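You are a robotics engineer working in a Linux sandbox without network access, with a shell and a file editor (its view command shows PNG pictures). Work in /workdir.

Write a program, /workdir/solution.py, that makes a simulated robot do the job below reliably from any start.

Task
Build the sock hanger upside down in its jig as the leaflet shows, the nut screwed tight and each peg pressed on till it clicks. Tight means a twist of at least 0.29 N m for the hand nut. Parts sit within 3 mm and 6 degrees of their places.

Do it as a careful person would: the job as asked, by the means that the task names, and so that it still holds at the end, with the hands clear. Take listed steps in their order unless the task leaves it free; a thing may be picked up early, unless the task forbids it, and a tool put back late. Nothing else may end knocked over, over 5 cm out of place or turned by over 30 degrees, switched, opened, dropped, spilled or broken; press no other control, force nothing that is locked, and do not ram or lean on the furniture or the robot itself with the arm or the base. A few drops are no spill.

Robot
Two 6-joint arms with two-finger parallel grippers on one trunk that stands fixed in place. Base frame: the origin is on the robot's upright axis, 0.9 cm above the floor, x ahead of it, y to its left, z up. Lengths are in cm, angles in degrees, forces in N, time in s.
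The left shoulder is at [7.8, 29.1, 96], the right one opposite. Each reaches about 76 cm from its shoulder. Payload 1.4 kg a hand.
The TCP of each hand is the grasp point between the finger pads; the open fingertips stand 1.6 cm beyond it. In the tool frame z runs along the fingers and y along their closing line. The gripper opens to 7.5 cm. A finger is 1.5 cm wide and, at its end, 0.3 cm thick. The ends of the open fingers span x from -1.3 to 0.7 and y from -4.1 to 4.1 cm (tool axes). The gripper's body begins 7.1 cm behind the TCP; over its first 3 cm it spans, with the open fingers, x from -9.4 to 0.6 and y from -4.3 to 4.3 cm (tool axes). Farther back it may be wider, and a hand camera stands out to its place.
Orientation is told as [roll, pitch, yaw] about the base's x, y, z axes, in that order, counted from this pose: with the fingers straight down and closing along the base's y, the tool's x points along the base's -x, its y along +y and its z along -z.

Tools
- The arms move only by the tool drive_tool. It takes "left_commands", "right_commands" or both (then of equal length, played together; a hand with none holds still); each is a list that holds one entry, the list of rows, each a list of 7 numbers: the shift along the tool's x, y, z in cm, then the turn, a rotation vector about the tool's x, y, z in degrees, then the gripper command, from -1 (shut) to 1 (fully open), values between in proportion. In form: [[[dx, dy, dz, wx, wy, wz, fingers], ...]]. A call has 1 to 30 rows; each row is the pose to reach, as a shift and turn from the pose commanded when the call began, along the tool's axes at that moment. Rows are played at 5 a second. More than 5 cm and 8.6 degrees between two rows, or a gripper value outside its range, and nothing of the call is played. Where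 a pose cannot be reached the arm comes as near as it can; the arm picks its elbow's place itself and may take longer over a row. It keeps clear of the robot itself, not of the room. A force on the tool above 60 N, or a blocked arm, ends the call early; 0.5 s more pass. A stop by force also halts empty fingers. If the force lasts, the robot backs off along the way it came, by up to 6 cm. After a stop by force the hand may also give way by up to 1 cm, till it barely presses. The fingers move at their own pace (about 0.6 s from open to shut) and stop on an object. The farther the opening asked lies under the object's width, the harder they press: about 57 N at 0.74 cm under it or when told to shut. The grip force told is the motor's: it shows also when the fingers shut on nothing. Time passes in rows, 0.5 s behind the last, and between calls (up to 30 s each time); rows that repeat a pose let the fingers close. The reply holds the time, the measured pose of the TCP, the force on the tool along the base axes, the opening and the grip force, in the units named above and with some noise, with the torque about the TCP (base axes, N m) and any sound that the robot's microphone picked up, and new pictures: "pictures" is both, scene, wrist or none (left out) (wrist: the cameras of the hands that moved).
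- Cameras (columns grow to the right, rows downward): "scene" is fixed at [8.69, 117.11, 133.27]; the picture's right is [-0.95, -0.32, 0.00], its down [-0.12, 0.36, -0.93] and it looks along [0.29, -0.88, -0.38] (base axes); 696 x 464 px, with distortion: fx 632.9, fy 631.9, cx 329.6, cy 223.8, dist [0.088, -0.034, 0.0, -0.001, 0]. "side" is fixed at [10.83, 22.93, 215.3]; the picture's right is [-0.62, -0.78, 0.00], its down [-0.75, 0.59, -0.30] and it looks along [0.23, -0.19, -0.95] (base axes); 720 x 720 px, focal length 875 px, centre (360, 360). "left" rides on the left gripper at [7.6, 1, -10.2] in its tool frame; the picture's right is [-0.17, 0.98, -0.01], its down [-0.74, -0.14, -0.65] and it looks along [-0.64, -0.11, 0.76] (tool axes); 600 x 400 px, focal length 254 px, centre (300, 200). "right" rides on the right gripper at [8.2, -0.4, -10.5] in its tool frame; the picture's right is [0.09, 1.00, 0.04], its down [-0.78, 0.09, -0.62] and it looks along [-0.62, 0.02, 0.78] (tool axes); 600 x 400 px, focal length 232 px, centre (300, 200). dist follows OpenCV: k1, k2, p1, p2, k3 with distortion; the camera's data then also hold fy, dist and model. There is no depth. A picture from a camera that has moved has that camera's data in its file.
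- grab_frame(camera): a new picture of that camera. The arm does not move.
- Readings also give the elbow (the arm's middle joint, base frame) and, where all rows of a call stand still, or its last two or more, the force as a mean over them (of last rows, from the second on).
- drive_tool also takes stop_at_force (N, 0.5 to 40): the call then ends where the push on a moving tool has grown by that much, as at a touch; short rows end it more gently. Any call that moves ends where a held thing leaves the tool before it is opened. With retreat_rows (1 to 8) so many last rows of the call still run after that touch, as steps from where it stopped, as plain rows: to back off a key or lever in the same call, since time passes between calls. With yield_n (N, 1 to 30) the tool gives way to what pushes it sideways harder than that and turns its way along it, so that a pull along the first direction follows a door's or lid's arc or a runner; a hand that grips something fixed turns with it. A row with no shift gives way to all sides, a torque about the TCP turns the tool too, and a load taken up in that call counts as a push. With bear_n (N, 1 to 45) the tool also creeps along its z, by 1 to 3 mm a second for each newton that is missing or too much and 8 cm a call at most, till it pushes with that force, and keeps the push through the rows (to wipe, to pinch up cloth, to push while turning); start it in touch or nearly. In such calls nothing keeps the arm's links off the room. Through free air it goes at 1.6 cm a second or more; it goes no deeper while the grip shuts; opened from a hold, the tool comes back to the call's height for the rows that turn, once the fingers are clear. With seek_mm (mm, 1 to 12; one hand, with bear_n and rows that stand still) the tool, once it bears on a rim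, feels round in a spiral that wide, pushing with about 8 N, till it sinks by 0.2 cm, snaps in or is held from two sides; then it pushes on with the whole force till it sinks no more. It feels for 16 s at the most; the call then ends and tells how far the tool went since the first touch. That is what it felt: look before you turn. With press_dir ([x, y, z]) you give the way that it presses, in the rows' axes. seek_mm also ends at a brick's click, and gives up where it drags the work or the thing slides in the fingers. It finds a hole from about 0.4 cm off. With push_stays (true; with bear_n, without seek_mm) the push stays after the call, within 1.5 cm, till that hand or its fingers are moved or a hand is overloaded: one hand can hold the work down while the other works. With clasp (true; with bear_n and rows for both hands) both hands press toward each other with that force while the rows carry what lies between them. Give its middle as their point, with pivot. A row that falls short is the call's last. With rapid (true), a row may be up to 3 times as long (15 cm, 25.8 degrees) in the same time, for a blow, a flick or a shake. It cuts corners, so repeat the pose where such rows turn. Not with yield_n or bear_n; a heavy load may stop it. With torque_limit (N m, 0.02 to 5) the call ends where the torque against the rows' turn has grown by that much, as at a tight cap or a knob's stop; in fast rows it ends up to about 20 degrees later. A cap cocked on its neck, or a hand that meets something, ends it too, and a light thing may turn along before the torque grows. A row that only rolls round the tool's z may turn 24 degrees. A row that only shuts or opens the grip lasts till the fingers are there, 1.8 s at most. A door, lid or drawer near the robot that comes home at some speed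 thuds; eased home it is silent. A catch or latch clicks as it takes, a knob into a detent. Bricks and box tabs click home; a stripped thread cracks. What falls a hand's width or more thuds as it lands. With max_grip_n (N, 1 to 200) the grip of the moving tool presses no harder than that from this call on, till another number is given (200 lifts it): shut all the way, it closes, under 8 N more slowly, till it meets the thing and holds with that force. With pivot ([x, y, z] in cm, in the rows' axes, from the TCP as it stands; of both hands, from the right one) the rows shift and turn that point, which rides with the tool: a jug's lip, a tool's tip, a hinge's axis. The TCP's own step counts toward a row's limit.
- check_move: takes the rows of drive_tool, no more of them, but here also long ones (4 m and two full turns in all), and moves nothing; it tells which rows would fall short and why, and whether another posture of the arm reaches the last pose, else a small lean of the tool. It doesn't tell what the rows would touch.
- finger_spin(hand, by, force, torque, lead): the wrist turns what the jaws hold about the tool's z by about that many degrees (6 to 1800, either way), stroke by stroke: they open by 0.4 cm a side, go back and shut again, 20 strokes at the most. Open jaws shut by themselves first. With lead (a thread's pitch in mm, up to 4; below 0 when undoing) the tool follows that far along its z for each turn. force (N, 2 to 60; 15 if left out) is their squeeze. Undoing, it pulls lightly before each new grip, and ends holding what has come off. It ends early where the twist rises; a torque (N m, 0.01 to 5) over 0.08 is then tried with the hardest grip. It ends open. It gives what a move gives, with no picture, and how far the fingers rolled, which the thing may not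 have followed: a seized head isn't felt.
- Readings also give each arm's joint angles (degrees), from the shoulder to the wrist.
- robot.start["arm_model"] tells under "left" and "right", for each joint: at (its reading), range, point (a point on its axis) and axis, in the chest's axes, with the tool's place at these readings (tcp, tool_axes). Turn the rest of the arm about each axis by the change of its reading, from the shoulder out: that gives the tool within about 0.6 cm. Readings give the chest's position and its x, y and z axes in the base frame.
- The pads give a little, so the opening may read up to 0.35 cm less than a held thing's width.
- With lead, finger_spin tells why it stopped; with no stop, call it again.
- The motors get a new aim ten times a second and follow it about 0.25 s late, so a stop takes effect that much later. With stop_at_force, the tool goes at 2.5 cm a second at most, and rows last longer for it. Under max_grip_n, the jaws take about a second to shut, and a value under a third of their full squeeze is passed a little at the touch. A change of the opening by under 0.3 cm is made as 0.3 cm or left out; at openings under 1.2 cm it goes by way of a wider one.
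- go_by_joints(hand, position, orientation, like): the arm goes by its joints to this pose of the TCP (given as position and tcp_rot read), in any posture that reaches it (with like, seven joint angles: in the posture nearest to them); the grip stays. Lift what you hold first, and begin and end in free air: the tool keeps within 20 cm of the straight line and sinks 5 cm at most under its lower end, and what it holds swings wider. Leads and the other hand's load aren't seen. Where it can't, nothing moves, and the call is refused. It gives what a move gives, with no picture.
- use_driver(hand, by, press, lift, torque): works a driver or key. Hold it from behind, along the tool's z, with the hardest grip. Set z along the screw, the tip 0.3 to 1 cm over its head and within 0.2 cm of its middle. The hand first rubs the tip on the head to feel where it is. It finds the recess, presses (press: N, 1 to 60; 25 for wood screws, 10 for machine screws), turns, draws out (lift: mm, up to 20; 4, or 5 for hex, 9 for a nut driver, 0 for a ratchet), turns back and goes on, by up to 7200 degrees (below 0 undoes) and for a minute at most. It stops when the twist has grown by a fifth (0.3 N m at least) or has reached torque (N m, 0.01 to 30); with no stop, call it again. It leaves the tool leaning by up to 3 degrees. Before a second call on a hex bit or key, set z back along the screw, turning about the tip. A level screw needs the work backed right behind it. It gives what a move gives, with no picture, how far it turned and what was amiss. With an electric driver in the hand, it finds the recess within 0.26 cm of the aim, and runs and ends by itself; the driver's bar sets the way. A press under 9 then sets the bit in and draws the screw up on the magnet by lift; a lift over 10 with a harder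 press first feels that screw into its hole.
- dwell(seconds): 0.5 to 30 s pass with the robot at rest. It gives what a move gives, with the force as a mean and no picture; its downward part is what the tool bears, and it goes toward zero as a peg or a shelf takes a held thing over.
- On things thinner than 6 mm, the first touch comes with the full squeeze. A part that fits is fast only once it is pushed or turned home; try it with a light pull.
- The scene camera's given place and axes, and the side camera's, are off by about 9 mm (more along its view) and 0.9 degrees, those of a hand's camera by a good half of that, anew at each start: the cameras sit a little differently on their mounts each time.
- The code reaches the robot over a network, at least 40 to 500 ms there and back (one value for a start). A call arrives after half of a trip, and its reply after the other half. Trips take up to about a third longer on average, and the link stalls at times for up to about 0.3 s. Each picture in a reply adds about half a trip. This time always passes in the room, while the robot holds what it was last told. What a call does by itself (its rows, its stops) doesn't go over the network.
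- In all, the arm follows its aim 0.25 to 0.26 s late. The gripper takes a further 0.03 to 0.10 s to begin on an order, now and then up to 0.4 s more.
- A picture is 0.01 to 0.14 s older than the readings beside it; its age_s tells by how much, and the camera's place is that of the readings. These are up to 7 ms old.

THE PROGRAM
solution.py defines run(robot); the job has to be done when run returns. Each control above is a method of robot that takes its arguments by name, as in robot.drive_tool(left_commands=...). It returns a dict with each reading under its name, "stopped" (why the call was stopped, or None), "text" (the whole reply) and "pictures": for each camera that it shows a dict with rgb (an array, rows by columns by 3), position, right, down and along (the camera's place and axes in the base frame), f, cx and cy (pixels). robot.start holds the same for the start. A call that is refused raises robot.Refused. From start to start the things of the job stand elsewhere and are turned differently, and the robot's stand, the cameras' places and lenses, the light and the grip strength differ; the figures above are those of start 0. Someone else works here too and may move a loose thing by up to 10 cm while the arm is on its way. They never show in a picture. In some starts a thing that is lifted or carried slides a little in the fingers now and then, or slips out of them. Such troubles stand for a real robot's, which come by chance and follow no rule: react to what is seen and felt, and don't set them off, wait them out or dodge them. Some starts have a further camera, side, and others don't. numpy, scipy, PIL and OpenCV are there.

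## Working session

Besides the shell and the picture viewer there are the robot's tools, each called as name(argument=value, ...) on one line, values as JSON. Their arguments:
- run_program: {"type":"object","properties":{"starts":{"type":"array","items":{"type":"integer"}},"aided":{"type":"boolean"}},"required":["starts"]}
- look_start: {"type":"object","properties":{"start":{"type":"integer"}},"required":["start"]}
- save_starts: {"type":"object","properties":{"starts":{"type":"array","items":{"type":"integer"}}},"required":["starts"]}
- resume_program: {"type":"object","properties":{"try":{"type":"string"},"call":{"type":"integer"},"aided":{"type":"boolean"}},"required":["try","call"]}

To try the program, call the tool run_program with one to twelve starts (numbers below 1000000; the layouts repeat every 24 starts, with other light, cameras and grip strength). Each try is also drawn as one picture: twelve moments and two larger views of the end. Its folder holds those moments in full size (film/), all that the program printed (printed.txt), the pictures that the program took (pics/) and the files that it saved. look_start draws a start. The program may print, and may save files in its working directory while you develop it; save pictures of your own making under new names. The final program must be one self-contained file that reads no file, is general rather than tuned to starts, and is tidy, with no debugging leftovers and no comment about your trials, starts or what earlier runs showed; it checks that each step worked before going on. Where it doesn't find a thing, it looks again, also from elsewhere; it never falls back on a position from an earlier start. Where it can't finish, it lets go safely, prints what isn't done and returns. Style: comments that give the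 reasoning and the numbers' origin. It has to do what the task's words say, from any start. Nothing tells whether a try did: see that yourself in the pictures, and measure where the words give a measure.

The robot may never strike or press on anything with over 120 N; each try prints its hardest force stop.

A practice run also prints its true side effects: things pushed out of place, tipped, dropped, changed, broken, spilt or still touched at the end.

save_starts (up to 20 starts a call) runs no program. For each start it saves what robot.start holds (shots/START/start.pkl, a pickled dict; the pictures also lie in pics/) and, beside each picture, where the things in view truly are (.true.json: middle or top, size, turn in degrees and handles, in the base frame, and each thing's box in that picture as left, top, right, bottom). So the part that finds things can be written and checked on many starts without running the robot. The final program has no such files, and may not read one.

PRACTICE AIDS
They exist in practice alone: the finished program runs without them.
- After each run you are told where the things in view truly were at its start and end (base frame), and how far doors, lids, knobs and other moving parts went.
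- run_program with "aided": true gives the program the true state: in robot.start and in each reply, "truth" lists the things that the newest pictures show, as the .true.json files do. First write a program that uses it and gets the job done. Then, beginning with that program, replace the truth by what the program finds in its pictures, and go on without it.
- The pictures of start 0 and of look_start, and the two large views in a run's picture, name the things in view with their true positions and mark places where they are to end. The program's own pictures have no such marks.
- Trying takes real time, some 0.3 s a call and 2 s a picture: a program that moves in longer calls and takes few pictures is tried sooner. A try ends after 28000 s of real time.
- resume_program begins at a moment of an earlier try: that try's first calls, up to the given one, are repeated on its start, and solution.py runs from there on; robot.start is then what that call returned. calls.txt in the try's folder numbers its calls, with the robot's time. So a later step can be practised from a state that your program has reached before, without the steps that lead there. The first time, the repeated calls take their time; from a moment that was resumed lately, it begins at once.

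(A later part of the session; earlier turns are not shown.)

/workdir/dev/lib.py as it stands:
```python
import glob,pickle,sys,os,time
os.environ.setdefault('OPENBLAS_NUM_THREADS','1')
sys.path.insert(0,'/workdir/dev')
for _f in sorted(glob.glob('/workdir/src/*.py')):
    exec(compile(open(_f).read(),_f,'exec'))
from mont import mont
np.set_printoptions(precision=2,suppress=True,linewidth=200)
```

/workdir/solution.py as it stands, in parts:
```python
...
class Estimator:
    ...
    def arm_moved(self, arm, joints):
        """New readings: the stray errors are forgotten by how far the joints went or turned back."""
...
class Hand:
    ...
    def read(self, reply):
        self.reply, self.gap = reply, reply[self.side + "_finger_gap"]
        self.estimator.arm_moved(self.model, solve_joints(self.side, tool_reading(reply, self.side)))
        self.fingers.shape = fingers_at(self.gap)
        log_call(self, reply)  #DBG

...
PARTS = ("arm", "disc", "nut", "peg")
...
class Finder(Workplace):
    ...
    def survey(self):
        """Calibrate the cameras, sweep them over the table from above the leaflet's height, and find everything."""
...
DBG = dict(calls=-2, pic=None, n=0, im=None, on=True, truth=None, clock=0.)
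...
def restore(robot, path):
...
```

```bash
cd /workdir && awk '/^PICK/,/SETBACK/' runs/016_start5/dbg.txt | grep -v "^      v\|review\|prove" | cut -c1-200 | sed -n 1,45p; sed -n 20,40p runs/016_start5/lead.txt
```

```text
PICK arm teal left (-2.4, 0.22, 0, 34) [32.44 27.93 73.79] cost 1.9 seat
   . t77.3 r travel<travel [ 15.74 -48.23 102.9 ] lag [-0.4 -0.5  0.9  0.4 -0.1 -0.5] F [3.8, -2.7, 4.2] gap 7.5  ['stops so far: 1, the hardest at 67 N']
   . t81.0 l travel<pick [29.45 40.24 86.07] lag [ 0.3 -0.   0.2 -0.9 -0.6  1.2] F [-0.3, 1.0, 3.3] gap 2.87  ['stops so far: 1, the hardest at 67 N']
   . t83.3 l travel<pick [32.05 30.33 78.38] lag [ 0.5 -0.6  0.5 -0.2 -0.1  0.8] F [0.1, 1.2, 3.8] gap 2.87  ['stops so far: 1, the hardest at 67 N']
   . t85.0 l move<pick [32.12 30.28 76.6 ] lag [ 1.3 -0.3  0.4 -0.3  1.7  0.6] F [0.2, 0.2, 3.7] gap 2.87  ['stops so far: 1, the hardest at 67 N']
   . t86.1 l move<pick [32.66 30.39 76.9 ] lag [ 1.6 -2.3 -1.1  1.9  1.7 -1. ] F [-0.4, -0.2, -4.5] gap 2.87  ['stops so far: 1, the hardest at 67 N']
   . t87.5 l move<pick [31.81 30.2  75.41] lag [ 1.5  0.2  0.3 -1.3  1.8 -1.1] F [0.9, 0.8, 8.1] gap 2.86  ['stops so far: 1, the hardest at 67 N']
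   . t88.5 l move<settle [31.88 30.21 75.46] lag [ 1.5 -1.8 -1.6 -1.3  1.7 -1. ] F [-0.6, -0.5, -0.9] gap 2.86  ['stops so far: 1, the hardest at 67 N']
   . t89.6 l move<settle [31.88 30.2  75.46] lag [ 1.5 -1.9 -1.5 -1.3  1.8 -0.6] F [-2.3, -0.6, -1.3] gap 2.86  ['stops so far: 1, the hardest at 67 N']
   . t90.7 l move<settle [32.56 30.4  75.56] lag [ 1.3 -1.9 -0.9 -0.8  1.8  0.6] F [-2.4, -2.1, -0.9] gap 2.87  ['stops so far: 1, the hardest at 67 N']
  at grasp err [ 0.18 -0.65 -0.11] TRUE-est [-0.25 -0.23 -0.1 ] tilt 0/0 yaw -89.0/-89 foot [73.7, 75.9]
   . t91.9 l grip<pick<fill [32.91 30.48 75.57] lag [ 1.3 -1.9 -0.7 -0.2  1.7  0.5] F [-2.6, -3.2, 0.4] gap 1.54  ['stops so far: 1, the hardest at 67 N']
   . t93.4 l move<pick [32.65 30.33 78.48] lag [ 0.6 -2.4 -1.6  2.4  0.5  0.2] F [1.5, 0.8, -6.2] gap 1.53  ['stops so far: 1, the hardest at 67 N']
  lifted gap 1.53 TRUE-est [-0.14 -0.11 -0.14] tilt 0/1 yaw -91.0/-91 foot [76.6, 78.8]
   . t98.5 l travel<thread [ 42.34 -13.42  87.59] lag [ 1.7  3.  -1.7  0.2  1.6 -0.3] F [-1.0, 0.1, 4.3] gap 1.51  ['stops so far: 1, the hardest at 67 N']
   . t99.9 l move<thread [ 43.21 -13.59  85.92] lag [ 1.7  2.3 -2.1  0.3  1.   1.5] F [-5.5, 8.2, -0.1] gap 1.51  ['stops so far: 1, the hardest at 67 N']
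  hover [-0.83 -1.14  2.44] TRUE-est [-0.31 -0.34 -0.29] tilt 2/2 yaw -47.0/-47 foot [83.8, 86.5]
   . t101.0 l move<thread [ 43.61 -13.03  85.61] lag [ 1.3  2.5 -2.5  2.9  1.1  1.2] F [-5.6, 7.0, 1.1] gap 1.51  ['stops so far: 1, the hardest at 67 N']
  hover [-0.56 -0.67  2.02] TRUE-est [-0.32 -0.35 -0.13] tilt 1/1 yaw -46.0/-46 foot [83.6, 86.1]
   . t102.2 l move<thread [ 43.55 -12.87  85.43] lag [ 1.4  2.4 -2.6  2.7  1.   1.2] F [-8.5, 8.8, 0.7] gap 1.51  ['stops so far: 1, the hardest at 67 N']
  hover [-0.52 -0.4   1.95] TRUE-est [-0.35 -0.4  -0.12] tilt 1/1 yaw -46.0/-46 foot [83.5, 85.9]
   . t104.0 l hop<thread<mount [ 43.49 -13.03  84.79] lag [ 0.8  2.5 -0.8  2.5 -0.6  0.1] F [0.2, 1.3, 3.1] gap 1.51  ['stops so far: 1, the hardest at 67 N']
     hop want [ 0.    1.07  0.   -0.66  2.41  0.  ] got [-0.51  0.61  0.48 -1.24  0.64 -0.16]
  hop [-0.31 -0.44  1.38] moved [ 0.19 -0.05 -0.58] TRUE-est [-0.34 -0.36 -0.17] tilt 1/1 yaw -46.0/-46 foot [82.8, 85.3]
      miss [-0.06 -0.72  1.09] aim [0. 0.]
   . t106.2 l hop<thread<mount [ 42.96 -12.62  84.67] lag [ 0.8  2.2 -0.5 -0.6 -0.2 -0.1] F [-0.9, 1.4, 4.3] gap 1.51  ['stops so far: 1, the hardest at 67 N']
     hop want [ 0.   -0.15  0.    1.29  1.89  0.  ] got [-0.49 -0.32  0.13  1.81  0.23  0.01]
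  hop [-1.15 -0.08  1.31] moved [-0.83  0.35 -0.08] TRUE-est [-0.39 -0.36 -0.1 ] tilt 1/1 yaw -47.0/-46 foot [82.7, 85.1]
   . t107.3 l move<thread [ 42.85 -12.57  85.35] lag [ 0.4 -1.3 -2.2  2.5  0.2 -0. ] F [4.6, -5.3, -3.5] gap 1.51  ['stops so far: 1, the hardest at 67 N']
   . t108.5 l move<thread [ 43.57 -12.61  85.32] lag [ 1.1  2.3 -2.5 -0.4 -0.4  1. ] F [-9.4, 10.7, 0.1] gap 1.51  ['stops so far: 1, the hardest at 67 N']
  hover [-0.65 -0.19  1.81] TRUE-est [-0.3  -0.36 -0.1 ] tilt 1/0 yaw -47.0/-46 foot [83.4, 85.7]
   . t109.7 l move<thread [ 43.67 -12.57  85.31] lag [ 1.1  2.3 -2.4  2.   1.3  1.1] F [-5.8, 6.1, 0.1] gap 1.51  ['stops so far: 1, the hardest at 67 N']
  hover [-0.45 -0.18  1.87] TRUE-est [-0.31 -0.4  -0.08] tilt 1/0 yaw -46.0/-46 foot [83.4, 85.8]
   . t110.8 l move<thread [ 43.75 -12.68  85.53] lag [ 1.2  2.2 -2.   1.7  1.1  1.2] F [-10.2, 11.8, -1.8] gap 1.51  ['stops so far: 1, the hardest at 67 N']
  hover [-0.35 -0.2   2.06] TRUE-est [-0.31 -0.38  0.02] tilt 1/0 yaw -46.0/-46 foot [83.7, 86.1]
   . t112.4 l hop<thread<mount [ 43.78 -12.72  84.55] lag [ 0.7  2.5 -0.6  2.1 -0.2 -0. ] F [-6.9, 8.9, 2.4] gap 1.51  ['stops so far: 1, the hardest at 67 N']
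     hop want [ 0.    1.2   0.   -0.82  1.45  0.  ] got [-0.31  1.12  0.09 -0.89  0.28 -0.02]
  hop [-0.13 -0.18  1.23] moved [ 0.2   0.01 -0.83] TRUE-est [-0.33 -0.39 -0.07] tilt 0/1 yaw -46.0/-46 foot [82.8, 85.0]
      miss [-0.01 -0.32  1.09] aim [0. 0.]
   . t114.2 l hop<thread<mount [ 43.58 -12.49  84.55] lag [ 0.6  2.9 -1.4  1.1 -0.1 -0. ] F [-6.1, 8.9, 2.5] gap 1.51  ['stops so far: 1, the hardest at 67 N']
     hop want [ 0.   -0.07  0.    0.61  0.81  0.  ] got [-0.25 -0.55  0.84  0.12  0.2  -0.06]
  hop [-0.51  0.01  1.24] moved [-0.38  0.18  0.  ] TRUE-est [-0.35 -0.35 -0.11] tilt 1/1 yaw -46.0/-46 foot [82.6, 85.0]
      miss [-0.39 -0.12  1.09] aim [0. 0.]
   . t116.0 l hop<thread<mount [ 43.57 -12.99  84.74] lag [ 0.8  2.4 -0.5  2.1 -0.3 -0.1] F [0.5, 0.8, 2.8] gap 1.51  ['stops so far: 1, the hardest at 67 N']
     hop want [ 0.    0.06  0.   -0.45  1.39  0.  ] got [-0.45  0.03 -0.08 -0.93  0.39  0.01]
right -8.97 61.02 -40.22 83.69 2.16 0.22 0.26 1.67 -1.41 1.23 1.11 -1.07 15.26 53.76 -82.03 42.9 14.86 -74.77 15.11 54.38 -82.5 43.03 15.04 -75.33
right -61.12 -12.75 13.91 80.67 1.0 -2.1 -0.41 -0.51 0.89 0.43 -0.1 -0.53 -52.15 -73.77 54.13 -3.02 -1.16 -2.32 -52.11 -73.16 54.26 -1.21 -0.3 -2.18
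left 13.07 20.42 42.21 36.62 -33.18 105.55 0.47 -0.58 0.46 -0.16 -0.14 0.81 -46.53 33.38 28.86 -43.1 -34.34 106.44 -45.82 31.68 28.49 -42.19 -33.61 106.36
left 12.97 24.18 42.63 33.05 -33.03 106.21 1.32 -0.29 0.36 -0.31 1.74 0.56 -0.1 3.76 0.41 -3.57 0.15 0.66 0.92 2.51 0.05 -2.92 1.05 0.36
left 13.01 24.03 41.57 33.69 -32.96 105.85 1.62 -2.32 -1.09 1.86 1.74 -0.98 0.04 -0.15 -1.06 0.65 0.07 -0.36 1.36 -1.16 -0.68 1.12 0.97 -0.46
left 13.1 26.53 43.22 30.59 -33.05 105.59 1.48 0.16 0.34 -1.26 1.77 -1.07 0.09 2.5 1.65 -3.1 -0.08 -0.26 1.27 1.81 1.28 -3.48 0.84 -0.42
left 13.09 26.41 43.15 30.62 -33.08 105.58 1.46 -1.85 -1.56 -1.31 1.71 -1.02 -0.0 -0.13 -0.08 0.03 -0.04 -0.01 1.19 -0.79 -0.42 -0.38 0.92 -0.16
left 13.04 26.44 43.1 30.61 -33.2 105.2 1.51 -1.88 -1.51 -1.3 1.84 -0.63 -0.05 0.03 -0.05 -0.01 -0.12 -0.38 1.19 -0.66 -0.34 -0.42 0.96 -0.15
left 13.22 26.44 42.47 30.07 -33.14 105.69 1.33 -1.88 -0.88 -0.76 1.77 0.58 0.18 0.01 -0.63 -0.54 0.07 0.5 1.24 -0.69 -0.29 -0.41 1.08 0.38
left 12.89 20.77 41.09 37.05 -33.15 105.71 0.65 -2.4 -1.63 2.44 0.48 0.19 -0.33 -5.67 -1.21 7.52 -0.05 -0.08 -0.01 -3.23 -0.96 4.19 -0.0 -0.01
left -51.15 46.34 -22.44 29.62 1.87 -4.14 1.67 3.03 -1.7 0.21 1.59 -0.26 -64.05 25.57 -63.53 -7.43 35.02 -109.86 0.0 0.7 2.32 -3.03 -0.0 0.0
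left -50.3 48.42 -22.14 26.43 1.85 -4.13 1.71 2.27 -2.11 0.29 1.04 1.47 0.86 2.08 0.3 -3.19 -0.02 0.01 1.06 1.66 -0.36 -0.97 0.1 0.29
left -49.71 48.61 -21.89 26.5 1.72 -3.77 1.28 2.45 -2.51 2.95 1.07 1.21 0.59 0.19 0.24 0.06 -0.13 0.36 1.34 1.24 -0.93 1.37 0.1 0.86
left -49.6 48.56 -21.76 26.83 1.73 -3.7 1.41 2.37 -2.6 2.67 1.02 1.18 0.11 -0.06 0.13 0.33 0.01 0.06 0.84 0.92 -1.13 1.36 0.19 0.38
left -50.61 48.04 -21.29 28.11 2.32 -3.85 0.42 -1.31 -2.16 2.47 0.17 -0.04 -0.01 -0.8 -0.13 0.71 -0.28 0.0 0.01 -0.5 -0.96 1.46 -0.01 0.01
left -49.37 48.68 -21.82 27.21 0.88 -3.7 1.07 2.28 -2.45 -0.43 -0.39 1.0 1.25 0.63 -0.53 -0.89 -1.44 0.16 1.64 1.52 -1.65 -0.52 -1.13 0.3
left -49.15 48.74 -22.08 27.31 0.88 -3.68 1.13 2.31 -2.38 2.04 1.34 1.06 0.21 0.06 -0.26 0.09 -0.0 0.01 0.55 0.79 -1.1 0.36 0.5 0.21
left -49.15 48.76 -22.59 27.7 1.04 -3.76 1.18 2.24 -1.97 1.72 1.12 1.16 -0.0 0.02 -0.51 0.4 0.17 -0.08 0.39 0.68 -0.81 0.34 0.44 0.22
left -50.71 49.04 -22.61 28.41 2.01 -3.85 0.56 -1.77 -1.89 2.24 0.08 -0.03 -0.19 -0.28 -0.9 1.06 -0.2 0.01 0.01 -0.53 -1.03 1.55 -0.01 0.01
left -49.57 49.02 -20.74 26.35 0.3 -3.81 1.54 -1.81 -0.02 -1.11 -0.05 1.04 1.13 -0.01 1.87 -2.07 -1.71 0.03 1.88 -0.22 1.21 -2.4 -1.16 0.21
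left -49.29 49.04 -20.96 25.59 0.36 -4.99 1.51 -1.97 -2.29 -0.52 1.96 -0.24 0.28 0.01 -0.21 -0.76 0.06 -1.18 0.92 -0.36 -0.71 -0.4 1.18 -0.45
```

```bash
cd /workdir && grep -n "^   \." runs/016_start5/dbg.txt | cut -c1-420 | sed -n 1,40p; sed -n 1,45p runs/016_start5/calls.txt | cut -c1-200
```

```text
9:   . t1.6 l grip<calibrate<survey [ 26.62   7.2  102.05] lag [ 0. -0.  0. -0. -0.  0.] F [-0.3, 0.2, 0.3] gap 2.02  
11:   . t5.2 l survey<run [ 16.11  47.48 102.63] lag [ 0.5 -1.3  1.1 -1.3 -1.1  1.1] F [4.2, 4.3, 5.0] gap 7.5  
20:   . t6.9 r grip<calibrate<survey [ 31.87 -23.25 101.83] lag [ 0. -0.  0. -0. -0.  0.] F [0.2, 0.7, 0.5] gap 1.99  
22:   . t9.7 r survey<run [ 16.   -47.57 102.62] lag [-0.4 -0.9  0.8 -0.9 -0.7 -0.7] F [4.3, -4.4, 5.1] gap 7.5  
23:   . t11.4 l survey<run [ 26.95  50.49 103.57] lag [ 0.1  1.2 -1.6  1.7 -0.7  0.9] F [-5.3, -4.9, -6.3] gap 7.5  
24:   . t13.9 l survey<run [ 42.62  30.   106.3 ] lag [-0.2  1.5 -1.9 -0.6  0.9 -0.8] F [-9.6, 1.3, -6.9] gap 7.5  
25:   . t16.5 l survey<run [ 31.67   3.89 106.5 ] lag [ 0.1  1.3 -1.2  1.4 -0.6  0.6] F [-3.8, 5.7, -4.2] gap 7.5  
26:   . t18.2 l survey<run [ 19.52  11.01 102.64] lag [-0.7 -1.2  0.2  1.5  1.1 -1. ] F [5.3, -4.9, 3.6] gap 7.5  
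27:   . t20.6 l survey<run [ 29.2   26.07 102.63] lag [ 0.3  1.  -1.8  1.3  0.7 -0.4] F [-6.0, 0.6, -6.3] gap 7.5  
28:   . t23.5 l survey<run [ 15.91  47.51 102.56] lag [ 0.1 -1.2  0.8 -1.2 -1.1  0.7] F [4.2, 4.6, 5.3] gap 7.5  
29:   . t25.2 r survey<run [ 26.74 -50.55 103.47] lag [ 0.3  1.1 -1.7  1.6  0.8  0.6] F [-7.8, 5.2, -7.4] gap 7.5  
30:   . t27.7 r survey<run [ 42.59 -30.1  106.42] lag [ 0.4  1.  -1.  -1.4 -1.3  0.6] F [-9.6, -0.9, -6.3] gap 7.5  
31:   . t30.1 r survey<run [ 31.83  -4.32 106.57] lag [ 0.6 -0.6  0.4 -0.7 -1.3  1.2] F [2.9, 1.7, 2.7] gap 7.5  
32:   . t31.8 r survey<run [ 19.54 -11.07 102.89] lag [ 0.9 -0.8  0.3  1.  -0.8  1.2] F [5.4, 4.4, 4.1] gap 7.5  
33:   . t34.1 r survey<run [ 29.76 -25.55 102.71] lag [-0.7  0.1 -0.6 -0.9  1.3 -0.9] F [-7.9, -0.6, -5.7] gap 7.5  
34:   . t37.1 r survey<run [ 16.14 -47.63 102.6 ] lag [-0.4 -1.   0.7 -0.8  1.  -0.5] F [4.0, -4.9, 5.3] gap 7.5  
388:   . t23.5 l survey<run<<module><_run_code [ 16.09  47.29 102.58] lag [ 0.1 -1.2  0.8 -1.2 -1.1  0.7] F [4.2, 4.6, 5.3] gap 7.5  
389:   . t37.1 r survey<run<<module><_run_code [ 16.1  -48.52 102.7 ] lag [-0.4 -1.   0.7 -0.8  1.  -0.5] F [4.0, -4.9, 5.3] gap 7.5  
390:   . t49.8 l travel<inspect [35.09 28.87 84.11] lag [-0.   0.8  1.2 -1.3  1.   0.9] F [0.5, -0.2, 3.4] gap 7.5  
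404:   . t52.2 l travel<inspect [24.45 16.77 83.85] lag [-0.3 -1.7  0.5 -0.6 -0.6  0.7] F [5.1, -4.3, -1.7] gap 7.5  
428:   . t56.2 l travel<travel [ 16.73  47.54 102.88] lag [ 0.2 -0.7 -1.4  1.8  0.4 -0.5] F [1.2, 0.6, -3.5] gap 7.5  
429:   . t57.0 l travel<travel [ 16.33  47.48 103.05] lag [ 0.4 -1.  -1.3  1.3  0.4 -0.7] F [1.1, -0.3, -3.8] gap 7.5  
430:   . t61.7 r travel<inspect [ 55.11 -12.83  82.85] lag [ 0.1  1.1  0.1 -2.5  0.8  0.4] F [-17.4, -4.7, -1.3] gap 7.5  
439:   . t64.5 r travel<inspect [ 48.83 -25.48  80.87] lag [-24.4 -20.4  24.8  12.5 -10.9  -6.5] F [-1.0, 6.1, -2.9] gap 7.5 stopped in row 9 (right hand): the force on the tool passed its limit at 67 N (the readings are from after the stop); the commanded pose is now the measured one ['stops so far: 1, the hardest at 67 N', 'stopped in row 9 (right hand): the force on the tool passed its limit at 67 N (the readings 
440:   . t65.5 r resync<travel<inspect<gather [ 49.48 -25.03  80.58] lag [-0.3 -1.1  0.8  1.2 -1.1 -0.4] F [7.8, 0.3, -1.9] gap 7.5  ['stops so far: 1, the hardest at 67 N']
441:   . t69.2 r travel<inspect [ 29.6  -40.22  83.15] lag [-0.4 -1.2  0.8  0.8 -1.1  0.9] F [7.4, -1.4, -1.0] gap 7.5  ['stops so far: 1, the hardest at 67 N']
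455:   . t73.4 r travel<inspect [ 46.1  -35.44  83.18] lag [ 0.3  1.7 -1.4  1.2  1.1 -1.1] F [-16.2, 1.7, -0.4] gap 7.5  ['stops so far: 1, the hardest at 67 N']
474:   . t77.3 r travel<travel [ 15.74 -48.23 102.9 ] lag [-0.4 -0.5  0.9  0.4 -0.1 -0.5] F [3.8, -2.7, 4.2] gap 7.5  ['stops so far: 1, the hardest at 67 N']
475:   . t81.0 l travel<pick [29.45 40.24 86.07] lag [ 0.3 -0.   0.2 -0.9 -0.6  1.2] F [-0.3, 1.0, 3.3] gap 2.87  ['stops so far: 1, the hardest at 67 N']
476:   . t83.3 l travel<pick [32.05 30.33 78.38] lag [ 0.5 -0.6  0.5 -0.2 -0.1  0.8] F [0.1, 1.2, 3.8] gap 2.87  ['stops so far: 1, the hardest at 67 N']
500:   . t85.0 l move<pick [32.12 30.28 76.6 ] lag [ 1.3 -0.3  0.4 -0.3  1.7  0.6] F [0.2, 0.2, 3.7] gap 2.87  ['stops so far: 1, the hardest at 67 N']
502:   . t86.1 l move<pick [32.66 30.39 76.9 ] lag [ 1.6 -2.3 -1.1  1.9  1.7 -1. ] F [-0.4, -0.2, -4.5] gap 2.87  ['stops so far: 1, the hardest at 67 N']
504:   . t87.5 l move<pick [31.81 30.2  75.41] lag [ 1.5  0.2  0.3 -1.3  1.8 -1.1] F [0.9, 0.8, 8.1] gap 2.86  ['stops so far: 1, the hardest at 67 N']
505:   . t88.5 l move<settle [31.88 30.21 75.46] lag [ 1.5 -1.8 -1.6 -1.3  1.7 -1. ] F [-0.6, -0.5, -0.9] gap 2.86  ['stops so far: 1, the hardest at 67 N']
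506:   . t89.6 l move<settle [31.88 30.2  75.46] lag [ 1.5 -1.9 -1.5 -1.3  1.8 -0.6] F [-2.3, -0.6, -1.3] gap 2.86  ['stops so far: 1, the hardest at 67 N']
507:   . t90.7 l move<settle [32.56 30.4  75.56] lag [ 1.3 -1.9 -0.9 -0.8  1.8  0.6] F [-2.4, -2.1, -0.9] gap 2.87  ['stops so far: 1, the hardest at 67 N']
509:   . t91.9 l grip<pick<fill [32.91 30.48 75.57] lag [ 1.3 -1.9 -0.7 -0.2  1.7  0.5] F [-2.6, -3.2, 0.4] gap 1.54  ['stops so far: 1, the hardest at 67 N']
510:   . t93.4 l move<pick [32.65 30.33 78.48] lag [ 0.6 -2.4 -1.6  2.4  0.5  0.2] F [1.5, 0.8, -6.2] gap 1.53  ['stops so far: 1, the hardest at 67 N']
513:   . t98.5 l travel<thread [ 42.34 -13.42  87.59] lag [ 1.7  3.  -1.7  0.2  1.6 -0.3] F [-1.0, 0.1, 4.3] gap 1.51  ['stops so far: 1, the hardest at 67 N']
518:   . t99.9 l move<thread [ 43.21 -13.59  85.92] lag [ 1.7  2.3 -2.1  0.3  1.   1.5] F [-5.5, 8.2, -0.1] gap 1.51  ['stops so far: 1, the hardest at 67 N']
1 1.6 s drive_tool
2 5.2 s drive_tool
3 6.9 s drive_tool
4 9.7 s drive_tool
5 11.4 s drive_tool
6 13.9 s drive_tool
7 16.5 s drive_tool
8 18.2 s drive_tool
9 20.6 s drive_tool
10 23.5 s drive_tool
11 25.2 s drive_tool
12 27.7 s drive_tool
13 30.1 s drive_tool
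14 31.8 s drive_tool
15 34.1 s drive_tool
16 37.1 s drive_tool
17 49.8 s drive_tool
18 52.2 s drive_tool
19 56.2 s drive_tool
20 57.0 s drive_tool
21 61.7 s drive_tool
22 64.5 s drive_tool
23 65.5 s go_by_joints
24 69.2 s drive_tool
25 73.4 s drive_tool
26 77.3 s drive_tool
27 81.0 s drive_tool
28 83.3 s drive_tool
29 85.0 s drive_tool
30 86.1 s drive_tool
31 87.5 s drive_tool
32 88.5 s drive_tool
33 89.6 s drive_tool
34 90.7 s drive_tool
35 91.9 s drive_tool
36 93.4 s drive_tool
37 98.5 s drive_tool
38 99.9 s drive_tool
39 101.0 s drive_tool
40 102.2 s drive_tool
41 104.0 s drive_tool
42 106.2 s drive_tool
43 107.3 s drive_tool
44 108.5 s drive_tool
45 109.7 s drive_tool
```

View /workdir/runs/016_start5/film.png

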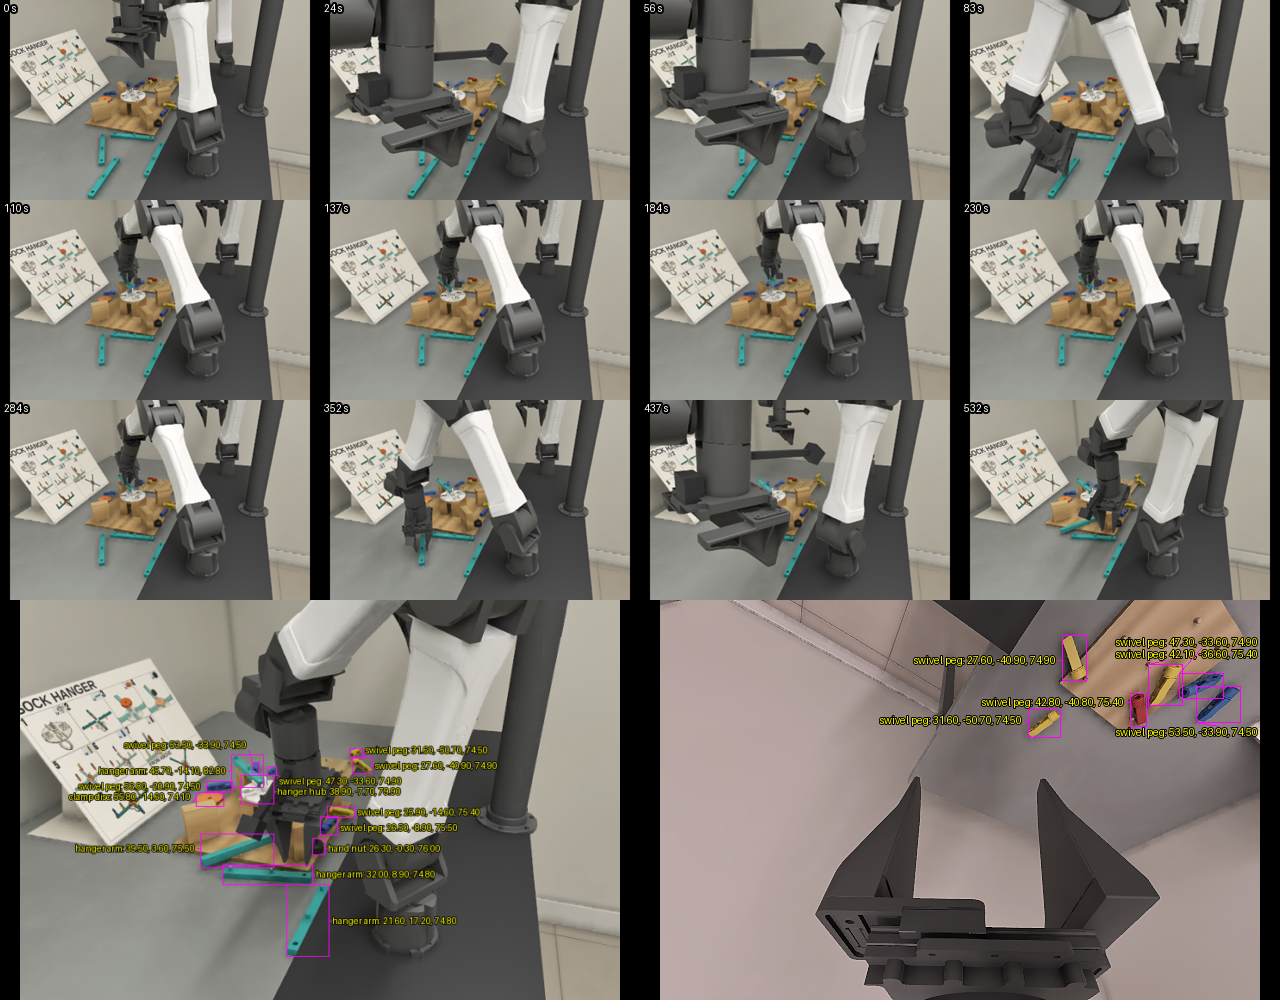

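```bash
cd /workdir && ls -t dev | head -50; grep -l "seek_mm" runs/*/solution.py dev/*.py 2>/dev/null; ls runs; ls runs/016_start3
```

```text
run1.py
v.py
unpick.py
t_fingers.py
t_find.py
sub.py
showlog.py
plot.py
ortho.py
offline.py
mont.py
lib.py
fitcal.py
finger_ba.py
explore1.py
exp_truth.py
exp3.py
exp2.py
exp1_run.py
exp1.py
dims_it.py
dims.py
build.py
base1.py
base0.py
dims.json
alltruth.pkl
runs/011_start3/solution.py
runs/011_start5/solution.py
runs/014_start3/solution.py
runs/014_start5/solution.py
dev/exp1.py
002_start0
003_start0
003_start3
004_start0
005_start0
007_start3
007_start5
008_start0
008_start1
008_start2
008_start4
008_start6
009_start1
010_start3
010_start5
011_start3
011_start5
012_start3
012_start5
013_start3
013_start5
014_start3
014_start5
015_start1
015_start10
015_start15
015_start17
015_start24
015_start26
015_start29
015_start31
015_start37
015_start4
015_start6
015_start9
016_start3
016_start5
calls.txt
dbg.txt
film
film.png
lead.txt
pics
printed.txt
solution.py
survey.pkl
teal1.pkl
teal2.pkl
v
```

```bash
cd /workdir && cat dev/exp1.py | sed -n 1,140p; grep -v "^   " runs/011_start3/dbg.txt | cut -c1-260 | head -40; grep -i "seek\|felt\|spiral" runs/011_start*/dbg.txt runs/014*/dbg.txt | cut -c1-500 | head -20
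```

```text
def pick(W, leg):
    hand, part, grasp = leg.hand, leg.part, leg.grasp
    dbg('PICK', part.kind, part.material, hand.side, grasp.label, part.position)
    tool = lambda: bearings(part)[leg.bearing] @ grasp.tool
    W.travel(hand, hand.model.links_for(nudged(tool(), Z * 3.5)), grasp.width * W.scale + SPARE, True)
    W.look(hand, [hand.fingers, part, W.jig])
    hand.move(nudged(tool(), Z * 1.4)); hand.settle(nudged(tool(), Z * 1.3), within=0.2)
    W.look(hand, [part])
    hand.move(tool()); hand.settle(tool(), within=0.1)
    dbg('  at grasp err', hand.model.pose[:3, 3] - tool()[:3, 3], truth_of(part, W.scale))
    hand.grip(0); hand.grip(0)
    part.frame, part.holder, hand.held = inverse(hand.model.pose) @ part.pose, hand.model, part
    W.estimator.put(part, [.15, .15, .15, 3, 3, 3])
    hand.move(nudged(hand.model.pose, Z * 3.5), picture=True)
    W.look(hand, [part]); dbg('  lifted gap', hand.gap, truth_of(part, W.scale))


def seat_tool(W, leg, rise, off=(0, 0, 0)):
    part = leg.part; goal = leg.seat.pose(W.scale)
    if part.kind != 'arm':
        now = (leg.end @ part.frame)[:3, :3]; goal = pose(goal[:3, 3], turn(swing(now[:, 2], goal[:3, 2])) @ now)
    return nudged(goal, Z * rise + off) @ inverse(part.frame)


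def miss(W, leg):
    p = X * ARM_HOLE * W.scale if leg.part.kind == 'arm' else 0 * X
    return apply(leg.part.pose, p) - apply(leg.seat.pose(W.scale), p)


def hover(W, leg, rise, off=np.zeros(3)):
    hand, part = leg.hand, leg.part
    W.travel(hand, hand.model.links_for(seat_tool(W, leg, rise + 1.0, off)), picture=True)
    W.estimator.loosen(part, [.05, .02, .05, .3, 2, .3])
    W.look(hand, [part, leg.seat.base, W.jig])
    p = apply(part.frame, X * ARM_HOLE * W.scale if part.kind == 'arm' else 0 * X)
    for i in range(3):
        hand.move(seat_tool(W, leg, rise, off)); hand.settle(seat_tool(W, leg, rise, off), p)
        W.look(hand, [part, leg.seat.base]); dbg('  hover', miss(W, leg), truth_of(part, W.scale))
        if norm((miss(W, leg) - off)[:2]) < 0.08: break


def release(W, leg, mounted=True):
    hand, part = leg.hand, leg.part
    hand.play([hand.model.joints]); fr = part.pose
    hand.grip(leg.grasp.width * W.scale + SPARE); hand.grip(hand.opening)
    part.frame, part.holder, hand.held, part.mounted = fr, None, None, mounted
    W.estimator.put(part, [.1, .1, .2, 2, 2, 2])
    hand.move(nudged(hand.model.pose, Z * 3.5), picture=True)
    W.look(hand, [W.hub, part])
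    dbg('  released', miss(W, leg) if mounted else '', truth_of(part, W.scale), '| hub', truth_of(W.hub, W.scale))
    if mounted: leg.seat.part = part


def press(W, leg, forces):
    hand, part = leg.hand, leg.part
    for F in forces:
        hand.play([hand.model.joints + hand.push_offset(part.position if part.kind != 'arm' else apply(hand.model.pose, Z), -Z * F)])
        dbg('  press', F, miss(W, leg), truth_of(part, W.scale))
        if 'click' in hand.reply['text']: break


def bring(W, P, parts, seats):
    for i in range(5):
        legs = [l for l in (P.plan(p, seats, False) for p in parts) if l and l.cost < 12] or [l for l in (P.plan(p, seats, True) for p in parts) if l]
        leg = min(legs, key=lambda l: l.cost); dbg('PLAN', leg.cost, leg.seat is not None)
        pick(W, leg)
        if leg.seat: return leg
        W.travel(leg.hand, leg.hand.model.links_for(nudged(leg.end, Z * 2))); leg.hand.move(nudged(leg.end, Z * .1)); leg.hand.settle(nudged(leg.end, Z * .1), within=0.15); release(W, leg, False)
        parts = [leg.part]


def save(W, name, *more):
    rb = W.hands[0].robot
    for h in W.hands: h.robot = None
    import types
    m = sys.modules.setdefault(Thing.__module__, types.ModuleType(Thing.__module__))
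    for k, v in globals().items():
        if isinstance(v, type) and v.__module__ == Thing.__module__: setattr(m, k, v)
    pickle.dump((W, *more), open(name + '.pkl', 'wb')); dbg("SAVED", name, "clock", DBG["clock"])
    for h in W.hands: h.robot = rb


def restore(robot, path):
    import types
    m = sys.modules.setdefault(Thing.__module__, types.ModuleType(Thing.__module__))
    for k, v in globals().items():
        if isinstance(v, type) and v.__module__ == Thing.__module__: setattr(m, k, v)
    W, *more = pickle.load(open(path, 'rb'))
    for h in W.hands: h.robot = robot
    return (W, *more)


def begin(robot):
    W = Workplace(robot); L, R = W.hands
    T = robot.start['truth']
    for h in W.hands: W.calibrate(h)
    if not any(t['name'] == 'hanger hub' for t in T):
        R.play([R.aim], picture=True); T = T + [t for t in R.reply['truth'] if t['name'] == 'hanger hub']
    pegs = from_truth(W, T)
    for h, sg in ((L, 1), (R, -1)):
        for p, yaw, tilt in (((34, 25 * sg, 97), -40 * sg, 0), ((45, 12 * sg, 97), -20 * sg, 25), ((48, 35 * sg, 95), 20 * sg, 20)):
            h.follow([h.model.links_for(pose(p, tool_axes(yaw, tilt)))], opening=7.5, picture=True)
            pic = h.picture()
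            for t in list(W.things): W.track(h, pic, t)
            pegs = [t for t in pegs if not peg_from_truth(W, h, pic, t)]
        W.travel(h, h.park)
    dbg('pegs missed', len(pegs), [a.errors for a in W.estimator.arms])
    return W


def loose(W, kind, mat=None):
    return [t for t in W.things if t.kind == kind and not t.mounted and mat in (None, t.material)]


def seek(W, leg, mm=6, n=5):
    hand = leg.hand; t = DBG['clock']
    hand.play([hand.model.joints + hand.push_offset(apply(hand.model.pose, Z), -Z * 2)])
    try: hand.play([hand.aim] * 2, bear_n=n, seek_mm=mm, press_dir=[float(v) for v in -hand.model.pose[2, :3]])
    except Setback as e: pass
    dbg('  SEEK', '%.1fs' % (DBG['clock'] - t), miss(W, leg), truth_of(leg.part, W.scale), hand.reply['stopped'], [l for l in hand.reply['text'].split('\n') if not l.startswith(('left', 'right', 'chest', 'clock'))])
    hand.aim, hand.strayed = hand.model.joints + hand.push_offset(apply(hand.model.pose, Z), -Z * 3), True
pegs missed 1 [array([ 0.43, -0.07, -0.16,  0.51, -0.21,  0.01,  0.08,  0.07, -0.67,  0.21, -0.36, -0.15,  0.02,  0.21,  0.5 ,  0.33,  0.07,  0.08, -0.  ,  0.07,  0.03, -0.06,  0.18,  0.03,  0.02,  0.07,  0.15,  0.08, -0.  , -0.  , -0.  , -0.  , -0.  , -0.  ])
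PLAN 1.5925681348638272 True
PICK arm teal right (-2.4, 0.22, 0, 34) [41.11 18.08 74.61]
  at grasp err [0.12 0.1  0.26] TRUE-est [-0.01  0.03  0.  ] tilt 0/0 yaw 93.0/93 foot [74.6, 76.7]
  lifted gap 1.39 TRUE-est [ 0.07  0.15 -0.07] tilt 0/1 yaw 94.0/94 foot [77.1, 79.2]
  hover [0.13 0.1  1.46] TRUE-est [ 0.07 -0.14 -0.06] tilt 0/1 yaw -42.0/-42 foot [83.2, 85.3]
  hover [0.23 0.08 1.28] TRUE-est [ 0.09 -0.11 -0.01] tilt 0/0 yaw -42.0/-42 foot [83.2, 85.2]
  down 0.8 [0.24 0.07 1.19] TRUE-est [ 0.1  -0.09 -0.07] tilt 1/1 yaw -42.0/-42 foot [83.1, 85.2]
  down 0.5 [0.19 0.08 1.04] TRUE-est [ 0.14 -0.11  0.07] tilt 1/1 yaw -42.0/-42 foot [83.1, 85.2]
  SEEK 19.3s [ 0.35 -0.06  1.04] TRUE-est [0.13 0.05 0.  ] tilt 3/2 yaw -41.0/-41 foot [83.0, 85.2] None ['the right tool went since the first touch: [0.09, 0.03, -0.01]']
  released [ 0.39 -0.06  1.08] TRUE-est [-0.59 -0.64 -0.66] tilt 17/3 yaw -38.0/-41 foot [82.0, 85.1] | hub TRUE-est [-0.    0.    0.01] tilt 0/0 yaw -87.0/-42 foot [75.8, 85.0]
PLAN 1.7980382126623855 True
PICK arm teal right (-2.4, 0.22, 180, 0) [38.6   3.42 74.6 ]
  at grasp err [ 0.01 -0.04 -0.04] TRUE-est [-0.02 -0.02  0.03] tilt 0/0 yaw 167.0/167 foot [74.6, 76.7]
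  lifted gap 1.4 TRUE-est [ 0.09 -0.1   0.1 ] tilt 0/2 yaw 167.0/167 foot [77.7, 79.7]
  hover [0.33 0.08 1.53] TRUE-est [-0.04 -0.03  0.13] tilt 1/0 yaw 138.0/138 foot [83.5, 85.8]
  hover [ 0.14 -0.01  1.4 ] TRUE-est [-0.06 -0.05  0.15] tilt 2/0 yaw 138.0/138 foot [83.4, 85.7]
  hover [0.26 0.02 1.5 ] TRUE-est [-0.07  0.03  0.16] tilt 1/0 yaw 138.0/138 foot [83.5, 85.8]
  down 0.8 [-0.02 -0.06  0.71] TRUE-est [-0.01 -0.01  0.14] tilt 2/0 yaw 138.0/138 foot [82.7, 85.0]
  down 0.5 [0.05 0.   0.67] TRUE-est [-0.06 -0.06  0.2 ] tilt 1/0 yaw 138.0/138 foot [82.7, 84.9]
  released [-0.08 -0.02  0.19] TRUE-est [-0.   -0.03  0.06] tilt 0/1 yaw 137.0/137 foot [82.0, 84.1] | hub TRUE-est [-0.   -0.09 -0.01] tilt 0/0 yaw -86.0/-42 foot [75.8, 85.0]
SAVED arms clock 134.3
PLAN 2.5187362332061385 True
PICK peg yellow right (2.85, -0.47, 0, -24) [ 35.95 -26.4   75.44]
  at grasp err [ 0.    0.02 -0.04] TRUE-est [ 0.07 -0.02  0.06] tilt 93/95 yaw -108.0/175 foot [74.4, 76.3]
  lifted gap 1.3 TRUE-est [0.09 0.01 0.04] tilt 93/93 yaw -108.0/-164 foot [77.9, 79.7]
[('r', (2.85, -0.47, 0, -24), array([ 36., -26.]), 1.9), ('r', (2.85, -0.47, 0, -24), array([ 51., -17.]), 0.6)]
SAVED peg0 clock 148.9
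  hover [-0.05  0.05  1.45] TRUE-est [-0.28 -0.18  0.05] tilt 2/0 yaw -102.0/-17 foot [84.5, 89.7]
  down 0.8 [0.28 0.12 1.28] TRUE-est [-0.27 -0.04  0.22] tilt 3/1 yaw -102.0/-17 foot [84.5, 89.7]
  down 0.4 [0.51 0.24 1.25] TRUE-est [-0.27 -0.04  0.25] tilt 3/2 yaw -102.0/-17 foot [84.5, 89.8]
  press 5 [0.51 0.28 1.2 ] TRUE-est [-0.17 -0.07  0.3 ] tilt 4/2 yaw -102.0/-17 foot [84.4, 89.7]
  press 7 [0.47 0.3  1.13] TRUE-est [-0.14 -0.1   0.37] tilt 4/2 yaw -102.0/-17 foot [84.4, 89.7]
  SEEK 11.7s [-0.26 -0.79 -3.94] TRUE-est [-0.17 -0.09  0.25] tilt 4/3 yaw -102.0/-17 foot [79.2, 84.6] stopped in row 2 (right hand): it sank and bears again, or is held from two sides; the commanded pose is now the measured one ['the right tool went since th
  press 10 [-0.33 -0.71 -4.14] TRUE-est [-0.11 -0.17  0.44] tilt 4/2 yaw -102.0/-17 foot [79.2, 84.6]
  press 13 [-0.43 -0.71 -4.3 ] TRUE-est [-0.13 -0.17  0.61] tilt 4/2 yaw -102.0/-17 foot [79.2, 84.6]
  press 16 [-0.53 -0.71 -4.44] TRUE-est [-0.04 -0.16  0.74] tilt 4/2 yaw -103.0/-17 foot [79.2, 84.6]
  press 20 [-0.69 -0.68 -4.66] TRUE-est [ 0.1  -0.17  0.97] tilt 4/2 yaw -103.0/-17 foot [79.2, 84.5]
  press 25 [-1.09 -0.71 -5.31] TRUE-est [ 0.45 -0.22  1.51] tilt 5/2 yaw -103.0/-17 foot [79.1, 84.5]
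runs/011_start3/dbg.txt:   . t70.5 r seek<run<<module> [ 49.83 -15.83  85.11] lag [0.  0.7 0.5 0.4 0.6 0. ] F [-3.8, -2.3, 2.9] gap 1.39  
runs/011_start3/dbg.txt:   . t88.8 r seek<run<<module> [ 49.96 -15.96  85.09] lag [ 0.7  2.3 -2.8  4.7 -0.2  1.6] F [5.4, 5.7, 8.0] gap 1.39  ['the right tool went since the first touch: [0.09, 0.03, -0.01]']
runs/011_start3/dbg.txt:  SEEK 19.3s [ 0.35 -0.06  1.04] TRUE-est [0.13 0.05 0.  ] tilt 3/2 yaw -41.0/-41 foot [83.0, 85.2] None ['the right tool went since the first touch: [0.09, 0.03, -0.01]']
runs/011_start3/dbg.txt:   . t163.6 r seek<run<<module> [ 50.52 -16.86  86.77] lag [ 0.   0.8  0.6  2.   0.8 -0.1] F [-0.7, -0.8, 1.7] gap 1.3  
runs/011_start3/dbg.txt:   . t173.9 r seek<run<<module> [ 49.71 -17.93  81.55] lag [ 0.9 -9.  -3.9 17.   0.5  0.2] F [-0.1, -0.2, 0.6] gap 1.3 stopped in row 2 (right hand): it sank and bears again, or is held from two sides; the commanded pose is now the measured one ['the right tool went since the first touch: [-1.47, -1.44, -5.02]', 'stopped in row 2 (right hand): it sank and bears again, or is held from two sides; the commanded pose is now the measured one']
runs/011_start3/dbg.txt:  SEEK 11.7s [-0.26 -0.79 -3.94] TRUE-est [-0.17 -0.09  0.25] tilt 4/3 yaw -102.0/-17 foot [79.2, 84.6] stopped in row 2 (right hand): it sank and bears again, or is held from two sides; the commanded pose is now the measured one ['the right tool went since the first touch: [-1.47, -1.44, -5.02]', 'stopped in row 2 (right hand): it sank and bears again, or is held from two sides; the commanded pose is now the measured one']
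runs/011_start5/dbg.txt:   . t61.5 l seek<run<<module> [43.72 -3.1  84.57] lag [-0.1  0.8  0.   0.3  0.2 -0.1] F [0.9, -0.4, 1.3] gap 1.51  
runs/011_start5/dbg.txt:   . t77.2 l seek<run<<module> [43.36 -3.09 83.54] lag [  0.3   7.4 -14.8  12.4  -0.1   1.3] F [-0.4, -0.1, 0.8] gap 1.51 stopped in row 2 (left hand): it sank and bears again, or is held from two sides; the commanded pose is now the measured one ['the left tool went since the first touch: [-0.39, 0.04, -1.06]', 'stopped in row 2 (left hand): it sank and bears again, or is held from two sides; the commanded pose is now the measured one']
runs/011_start5/dbg.txt:  SEEK 16.6s [-0.17 -0.09  0.12] TRUE-est [0.07 0.23 0.02] tilt 4/5 yaw 45.0/45 foot [81.7, 84.0] stopped in row 2 (left hand): it sank and bears again, or is held from two sides; the commanded pose is now the measured one ['the left tool went since the first touch: [-0.39, 0.04, -1.06]', 'stopped in row 2 (left hand): it sank and bears again, or is held from two sides; the commanded pose is now the measured one']
runs/011_start5/dbg.txt:   . t117.3 l seek<run<<module> [ 34.27 -12.16  84.27] lag [-0.1  0.8  0.1  0.1 -0.  -0. ] F [-4.7, 7.8, 0.0] gap 1.51  
runs/011_start5/dbg.txt:   . t122.1 l seek<run<<module> [ 34.23 -12.31  83.7 ] lag [-0.1  1.2 -2.1  2.3  0.4  0.1] F [-1.5, -0.4, -0.1] gap 1.51 stopped in row 2 (left hand): it sank and bears again, or is held from two sides; the commanded pose is now the measured one ['the left tool went since the first touch: [-0.08, -0.15, -0.57]', 'stopped in row 2 (left hand): it sank and bears again, or is held from two sides; the commanded pose is now the measured one']
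runs/011_start5/dbg.txt:  SEEK 5.6s [-0.08 -0.14  0.2 ] TRUE-est [-0.18  0.08 -0.13] tilt 0/0 yaw -136.0/-136 foot [81.7, 84.0] stopped in row 2 (left hand): it sank and bears again, or is held from two sides; the commanded pose is now the measured one ['the left tool went since the first touch: [-0.08, -0.15, -0.57]', 'stopped in row 2 (left hand): it sank and bears again, or is held from two sides; the commanded pose is now the measured one']
```

```bash
cd /workdir && sed -n 15,20p runs/016_start5/lead.txt | cut -c1-110; cat dev/offline.py | head -40; cat > /tmp/t.py <<'E'
import sys; sys.path.insert(0,'/workdir/dev')
src=open('/workdir/solution.py').read()
G={'__name__':'<run_path>'}; exec(src,G); globals().update({k:v for k,v in G.items() if k!='__name__'})
DBG['on']=False
W,=restore(None,'/workdir/runs/016_start5/survey.pkl')
L=[l.split() for l in open('/workdir/runs/016_start5/lead.txt')]
h=W.hands[1]
a=np.array(L[17][1:7],float); b=np.array(L[18][1:7],float)
print(a,b, W.eyes)
W.estimator.arm_moved(h.model,a)
print([(t.kind,t.position) for t in W.things if t.kind not in PARTS])
E
python /tmp/t.py; sed -n 431,441p runs/016_start5/dbg.txt | cut -c1-900
```

```text
left -3.04 21.07 22.94 45.98 0.5 1.56 -0.02 0.84 1.15 -1.32 0.98 0.95 -63.48 33.28 8.79 -33.98 0.43 1.32 -63.2
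left -36.92 8.86 39.21 41.55 -0.41 1.98 -0.28 -1.73 0.49 -0.64 -0.61 0.67 -33.88 -12.21 16.27 -4.43 -0.91 0.42
left 59.6 -12.96 13.36 79.72 1.16 -0.89 0.37 -0.96 -1.27 1.33 0.42 -0.7 96.52 -21.81 -25.85 38.17 1.57 -2.87 9
right 18.08 62.53 -45.94 61.17 2.09 -1.78 0.08 1.14 0.05 -2.51 0.8 0.44 78.3 74.73 -59.97 -18.4 1.94 -1.46 77.
right -24.24 7.25 41.82 40.79 -12.7 74.99 -0.44 -1.17 0.79 0.85 -1.12 0.94 -24.59 -31.34 36.94 11.06 -25.52 66
right -8.97 61.02 -40.22 83.69 2.16 0.22 0.26 1.67 -1.41 1.23 1.11 -1.07 15.26 53.76 -82.03 42.9 14.86 -74.77 
exec(open('/workdir/dev/lib.py').read())
for f in ('exp_truth','exp1'): exec(open(f'/workdir/dev/{f}.py').read())
DBG['on']=False
class FakeRobot:
    def __init__(s,n): s.start=pickle.load(open(f'/workdir/shots/{n}/start.pkl','rb'))
AT=pickle.load(open('/workdir/dev/alltruth.pkl','rb'))
if __name__=='__main__':
  for n in (3,0):
    W=Workplace(FakeRobot(n)); from_truth(W,AT[n]); P=Planner(W)
    for h in W.hands: W.estimator.arm_moved(h.model,h.park.copy())
    seats = [Seat('arm', 'teal', W.hub, pose(axes=turn(Z * 90 * k)) @ pose(X * (PIN_RADIUS - ARM_HOLE))) for k in range(4)]
    for s in seats:
        t=time.time(); l=P.plan(loose(W,'arm')[0],[s],True); print(l and round(l.cost,1),l and P.way,time.time()-t)
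    t=time.time(); print(W.route(l.hand,l.hand.model.links_for(nudged(l.end,Z*3)),3),time.time()-t)
[ 18.08  62.53 -45.94  61.17   2.09  -1.78] [-24.24   7.25  41.82  40.79 -12.7   74.99] [array([27.27, 29.96, 94.1 ]), array([18.68, 21.89, 94.07]), array([ 44.8 , -17.7 ,  90.29]), array([ 21.72, -37.3 ,  93.75]), array([ 30.63, -28.94,  91.21]), array([ 39.52, -35.59,  95.25])]
[('jig', array([39.33, -7.42, 73.79])), ('hub', array([39.33, -7.42, 81.67])), ('board', array([ 38.22, -35.76,  73.79])), ('leaflet', array([ 64.31, -11.93,  73.79]))]
      v195 jig wood sup 0.91 out 389 shown 0.15 sur 2.4 [ 0.31  0.11  0.11  0.24 -0.19 -0.23  0.  ]
      review orange [ 56.23 -14.31  74.22] w 1.04 [(0.8, 0.69)] trust 1.3 bias 0.00
      v195 disc orange sup 0.81 out 172 shown 0.88 sur 1.5 [ 0.28  0.06  0.26  0.07 -0.66  0.78 -0.  ]
      review blue [ 57.32 -20.63  74.46] w 1.31 [(0.99, 0.68), (0.83, 0.44)] trust 1.9 bias 0.10
      v195 peg blue sup 0.98 out 160 shown 1.00 sur 1.0 [ 0.17  0.06 -0.02  1.4  -1.09  1.7   0.  ]
      prove dark [ 52.77 -21.73  75.13] sup 0.08 shown 0.67 out 81 sur 0.3
      prove dark [ 61.83 -23.75  74.92] sup 0.10 shown 1.00 out 93 sur 0.9
      prove dark [ 61.91 -25.43  74.87] sup 0.10 shown 1.00 out 91 sur 1.0
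   . t64.5 r travel<inspect [ 48.83 -25.48  80.87] lag [-24.4 -20.4  24.8  12.5 -10.9  -6.5] F [-1.0, 6.1, -2.9] gap 7.5 stopped in row 9 (right hand): the force on the tool passed its limit at 67 N (the readings are from after the stop); the commanded pose is now the measured one ['stops so far: 1, the hardest at 67 N', 'stopped in row 9 (right hand): the force on the tool passed its limit at 67 N (the readings are from after the stop); the commanded pose is now the measured one']
   . t65.5 r resync<travel<inspect<gather [ 49.48 -25.03  80.58] lag [-0.3 -1.1  0.8  1.2 -1.1 -0.4] F [7.8, 0.3, -1.9] gap 7.5  ['stops so far: 1, the hardest at 67 N']
   . t69.2 r travel<inspect [ 29.6  -40.22  83.15] lag [-0.4 -1.2  0.8  0.8 -1.1  0.9] F [7.4, -1.4, -1.0] gap 7.5  ['stops so far: 1, the hardest at 67 N']
```

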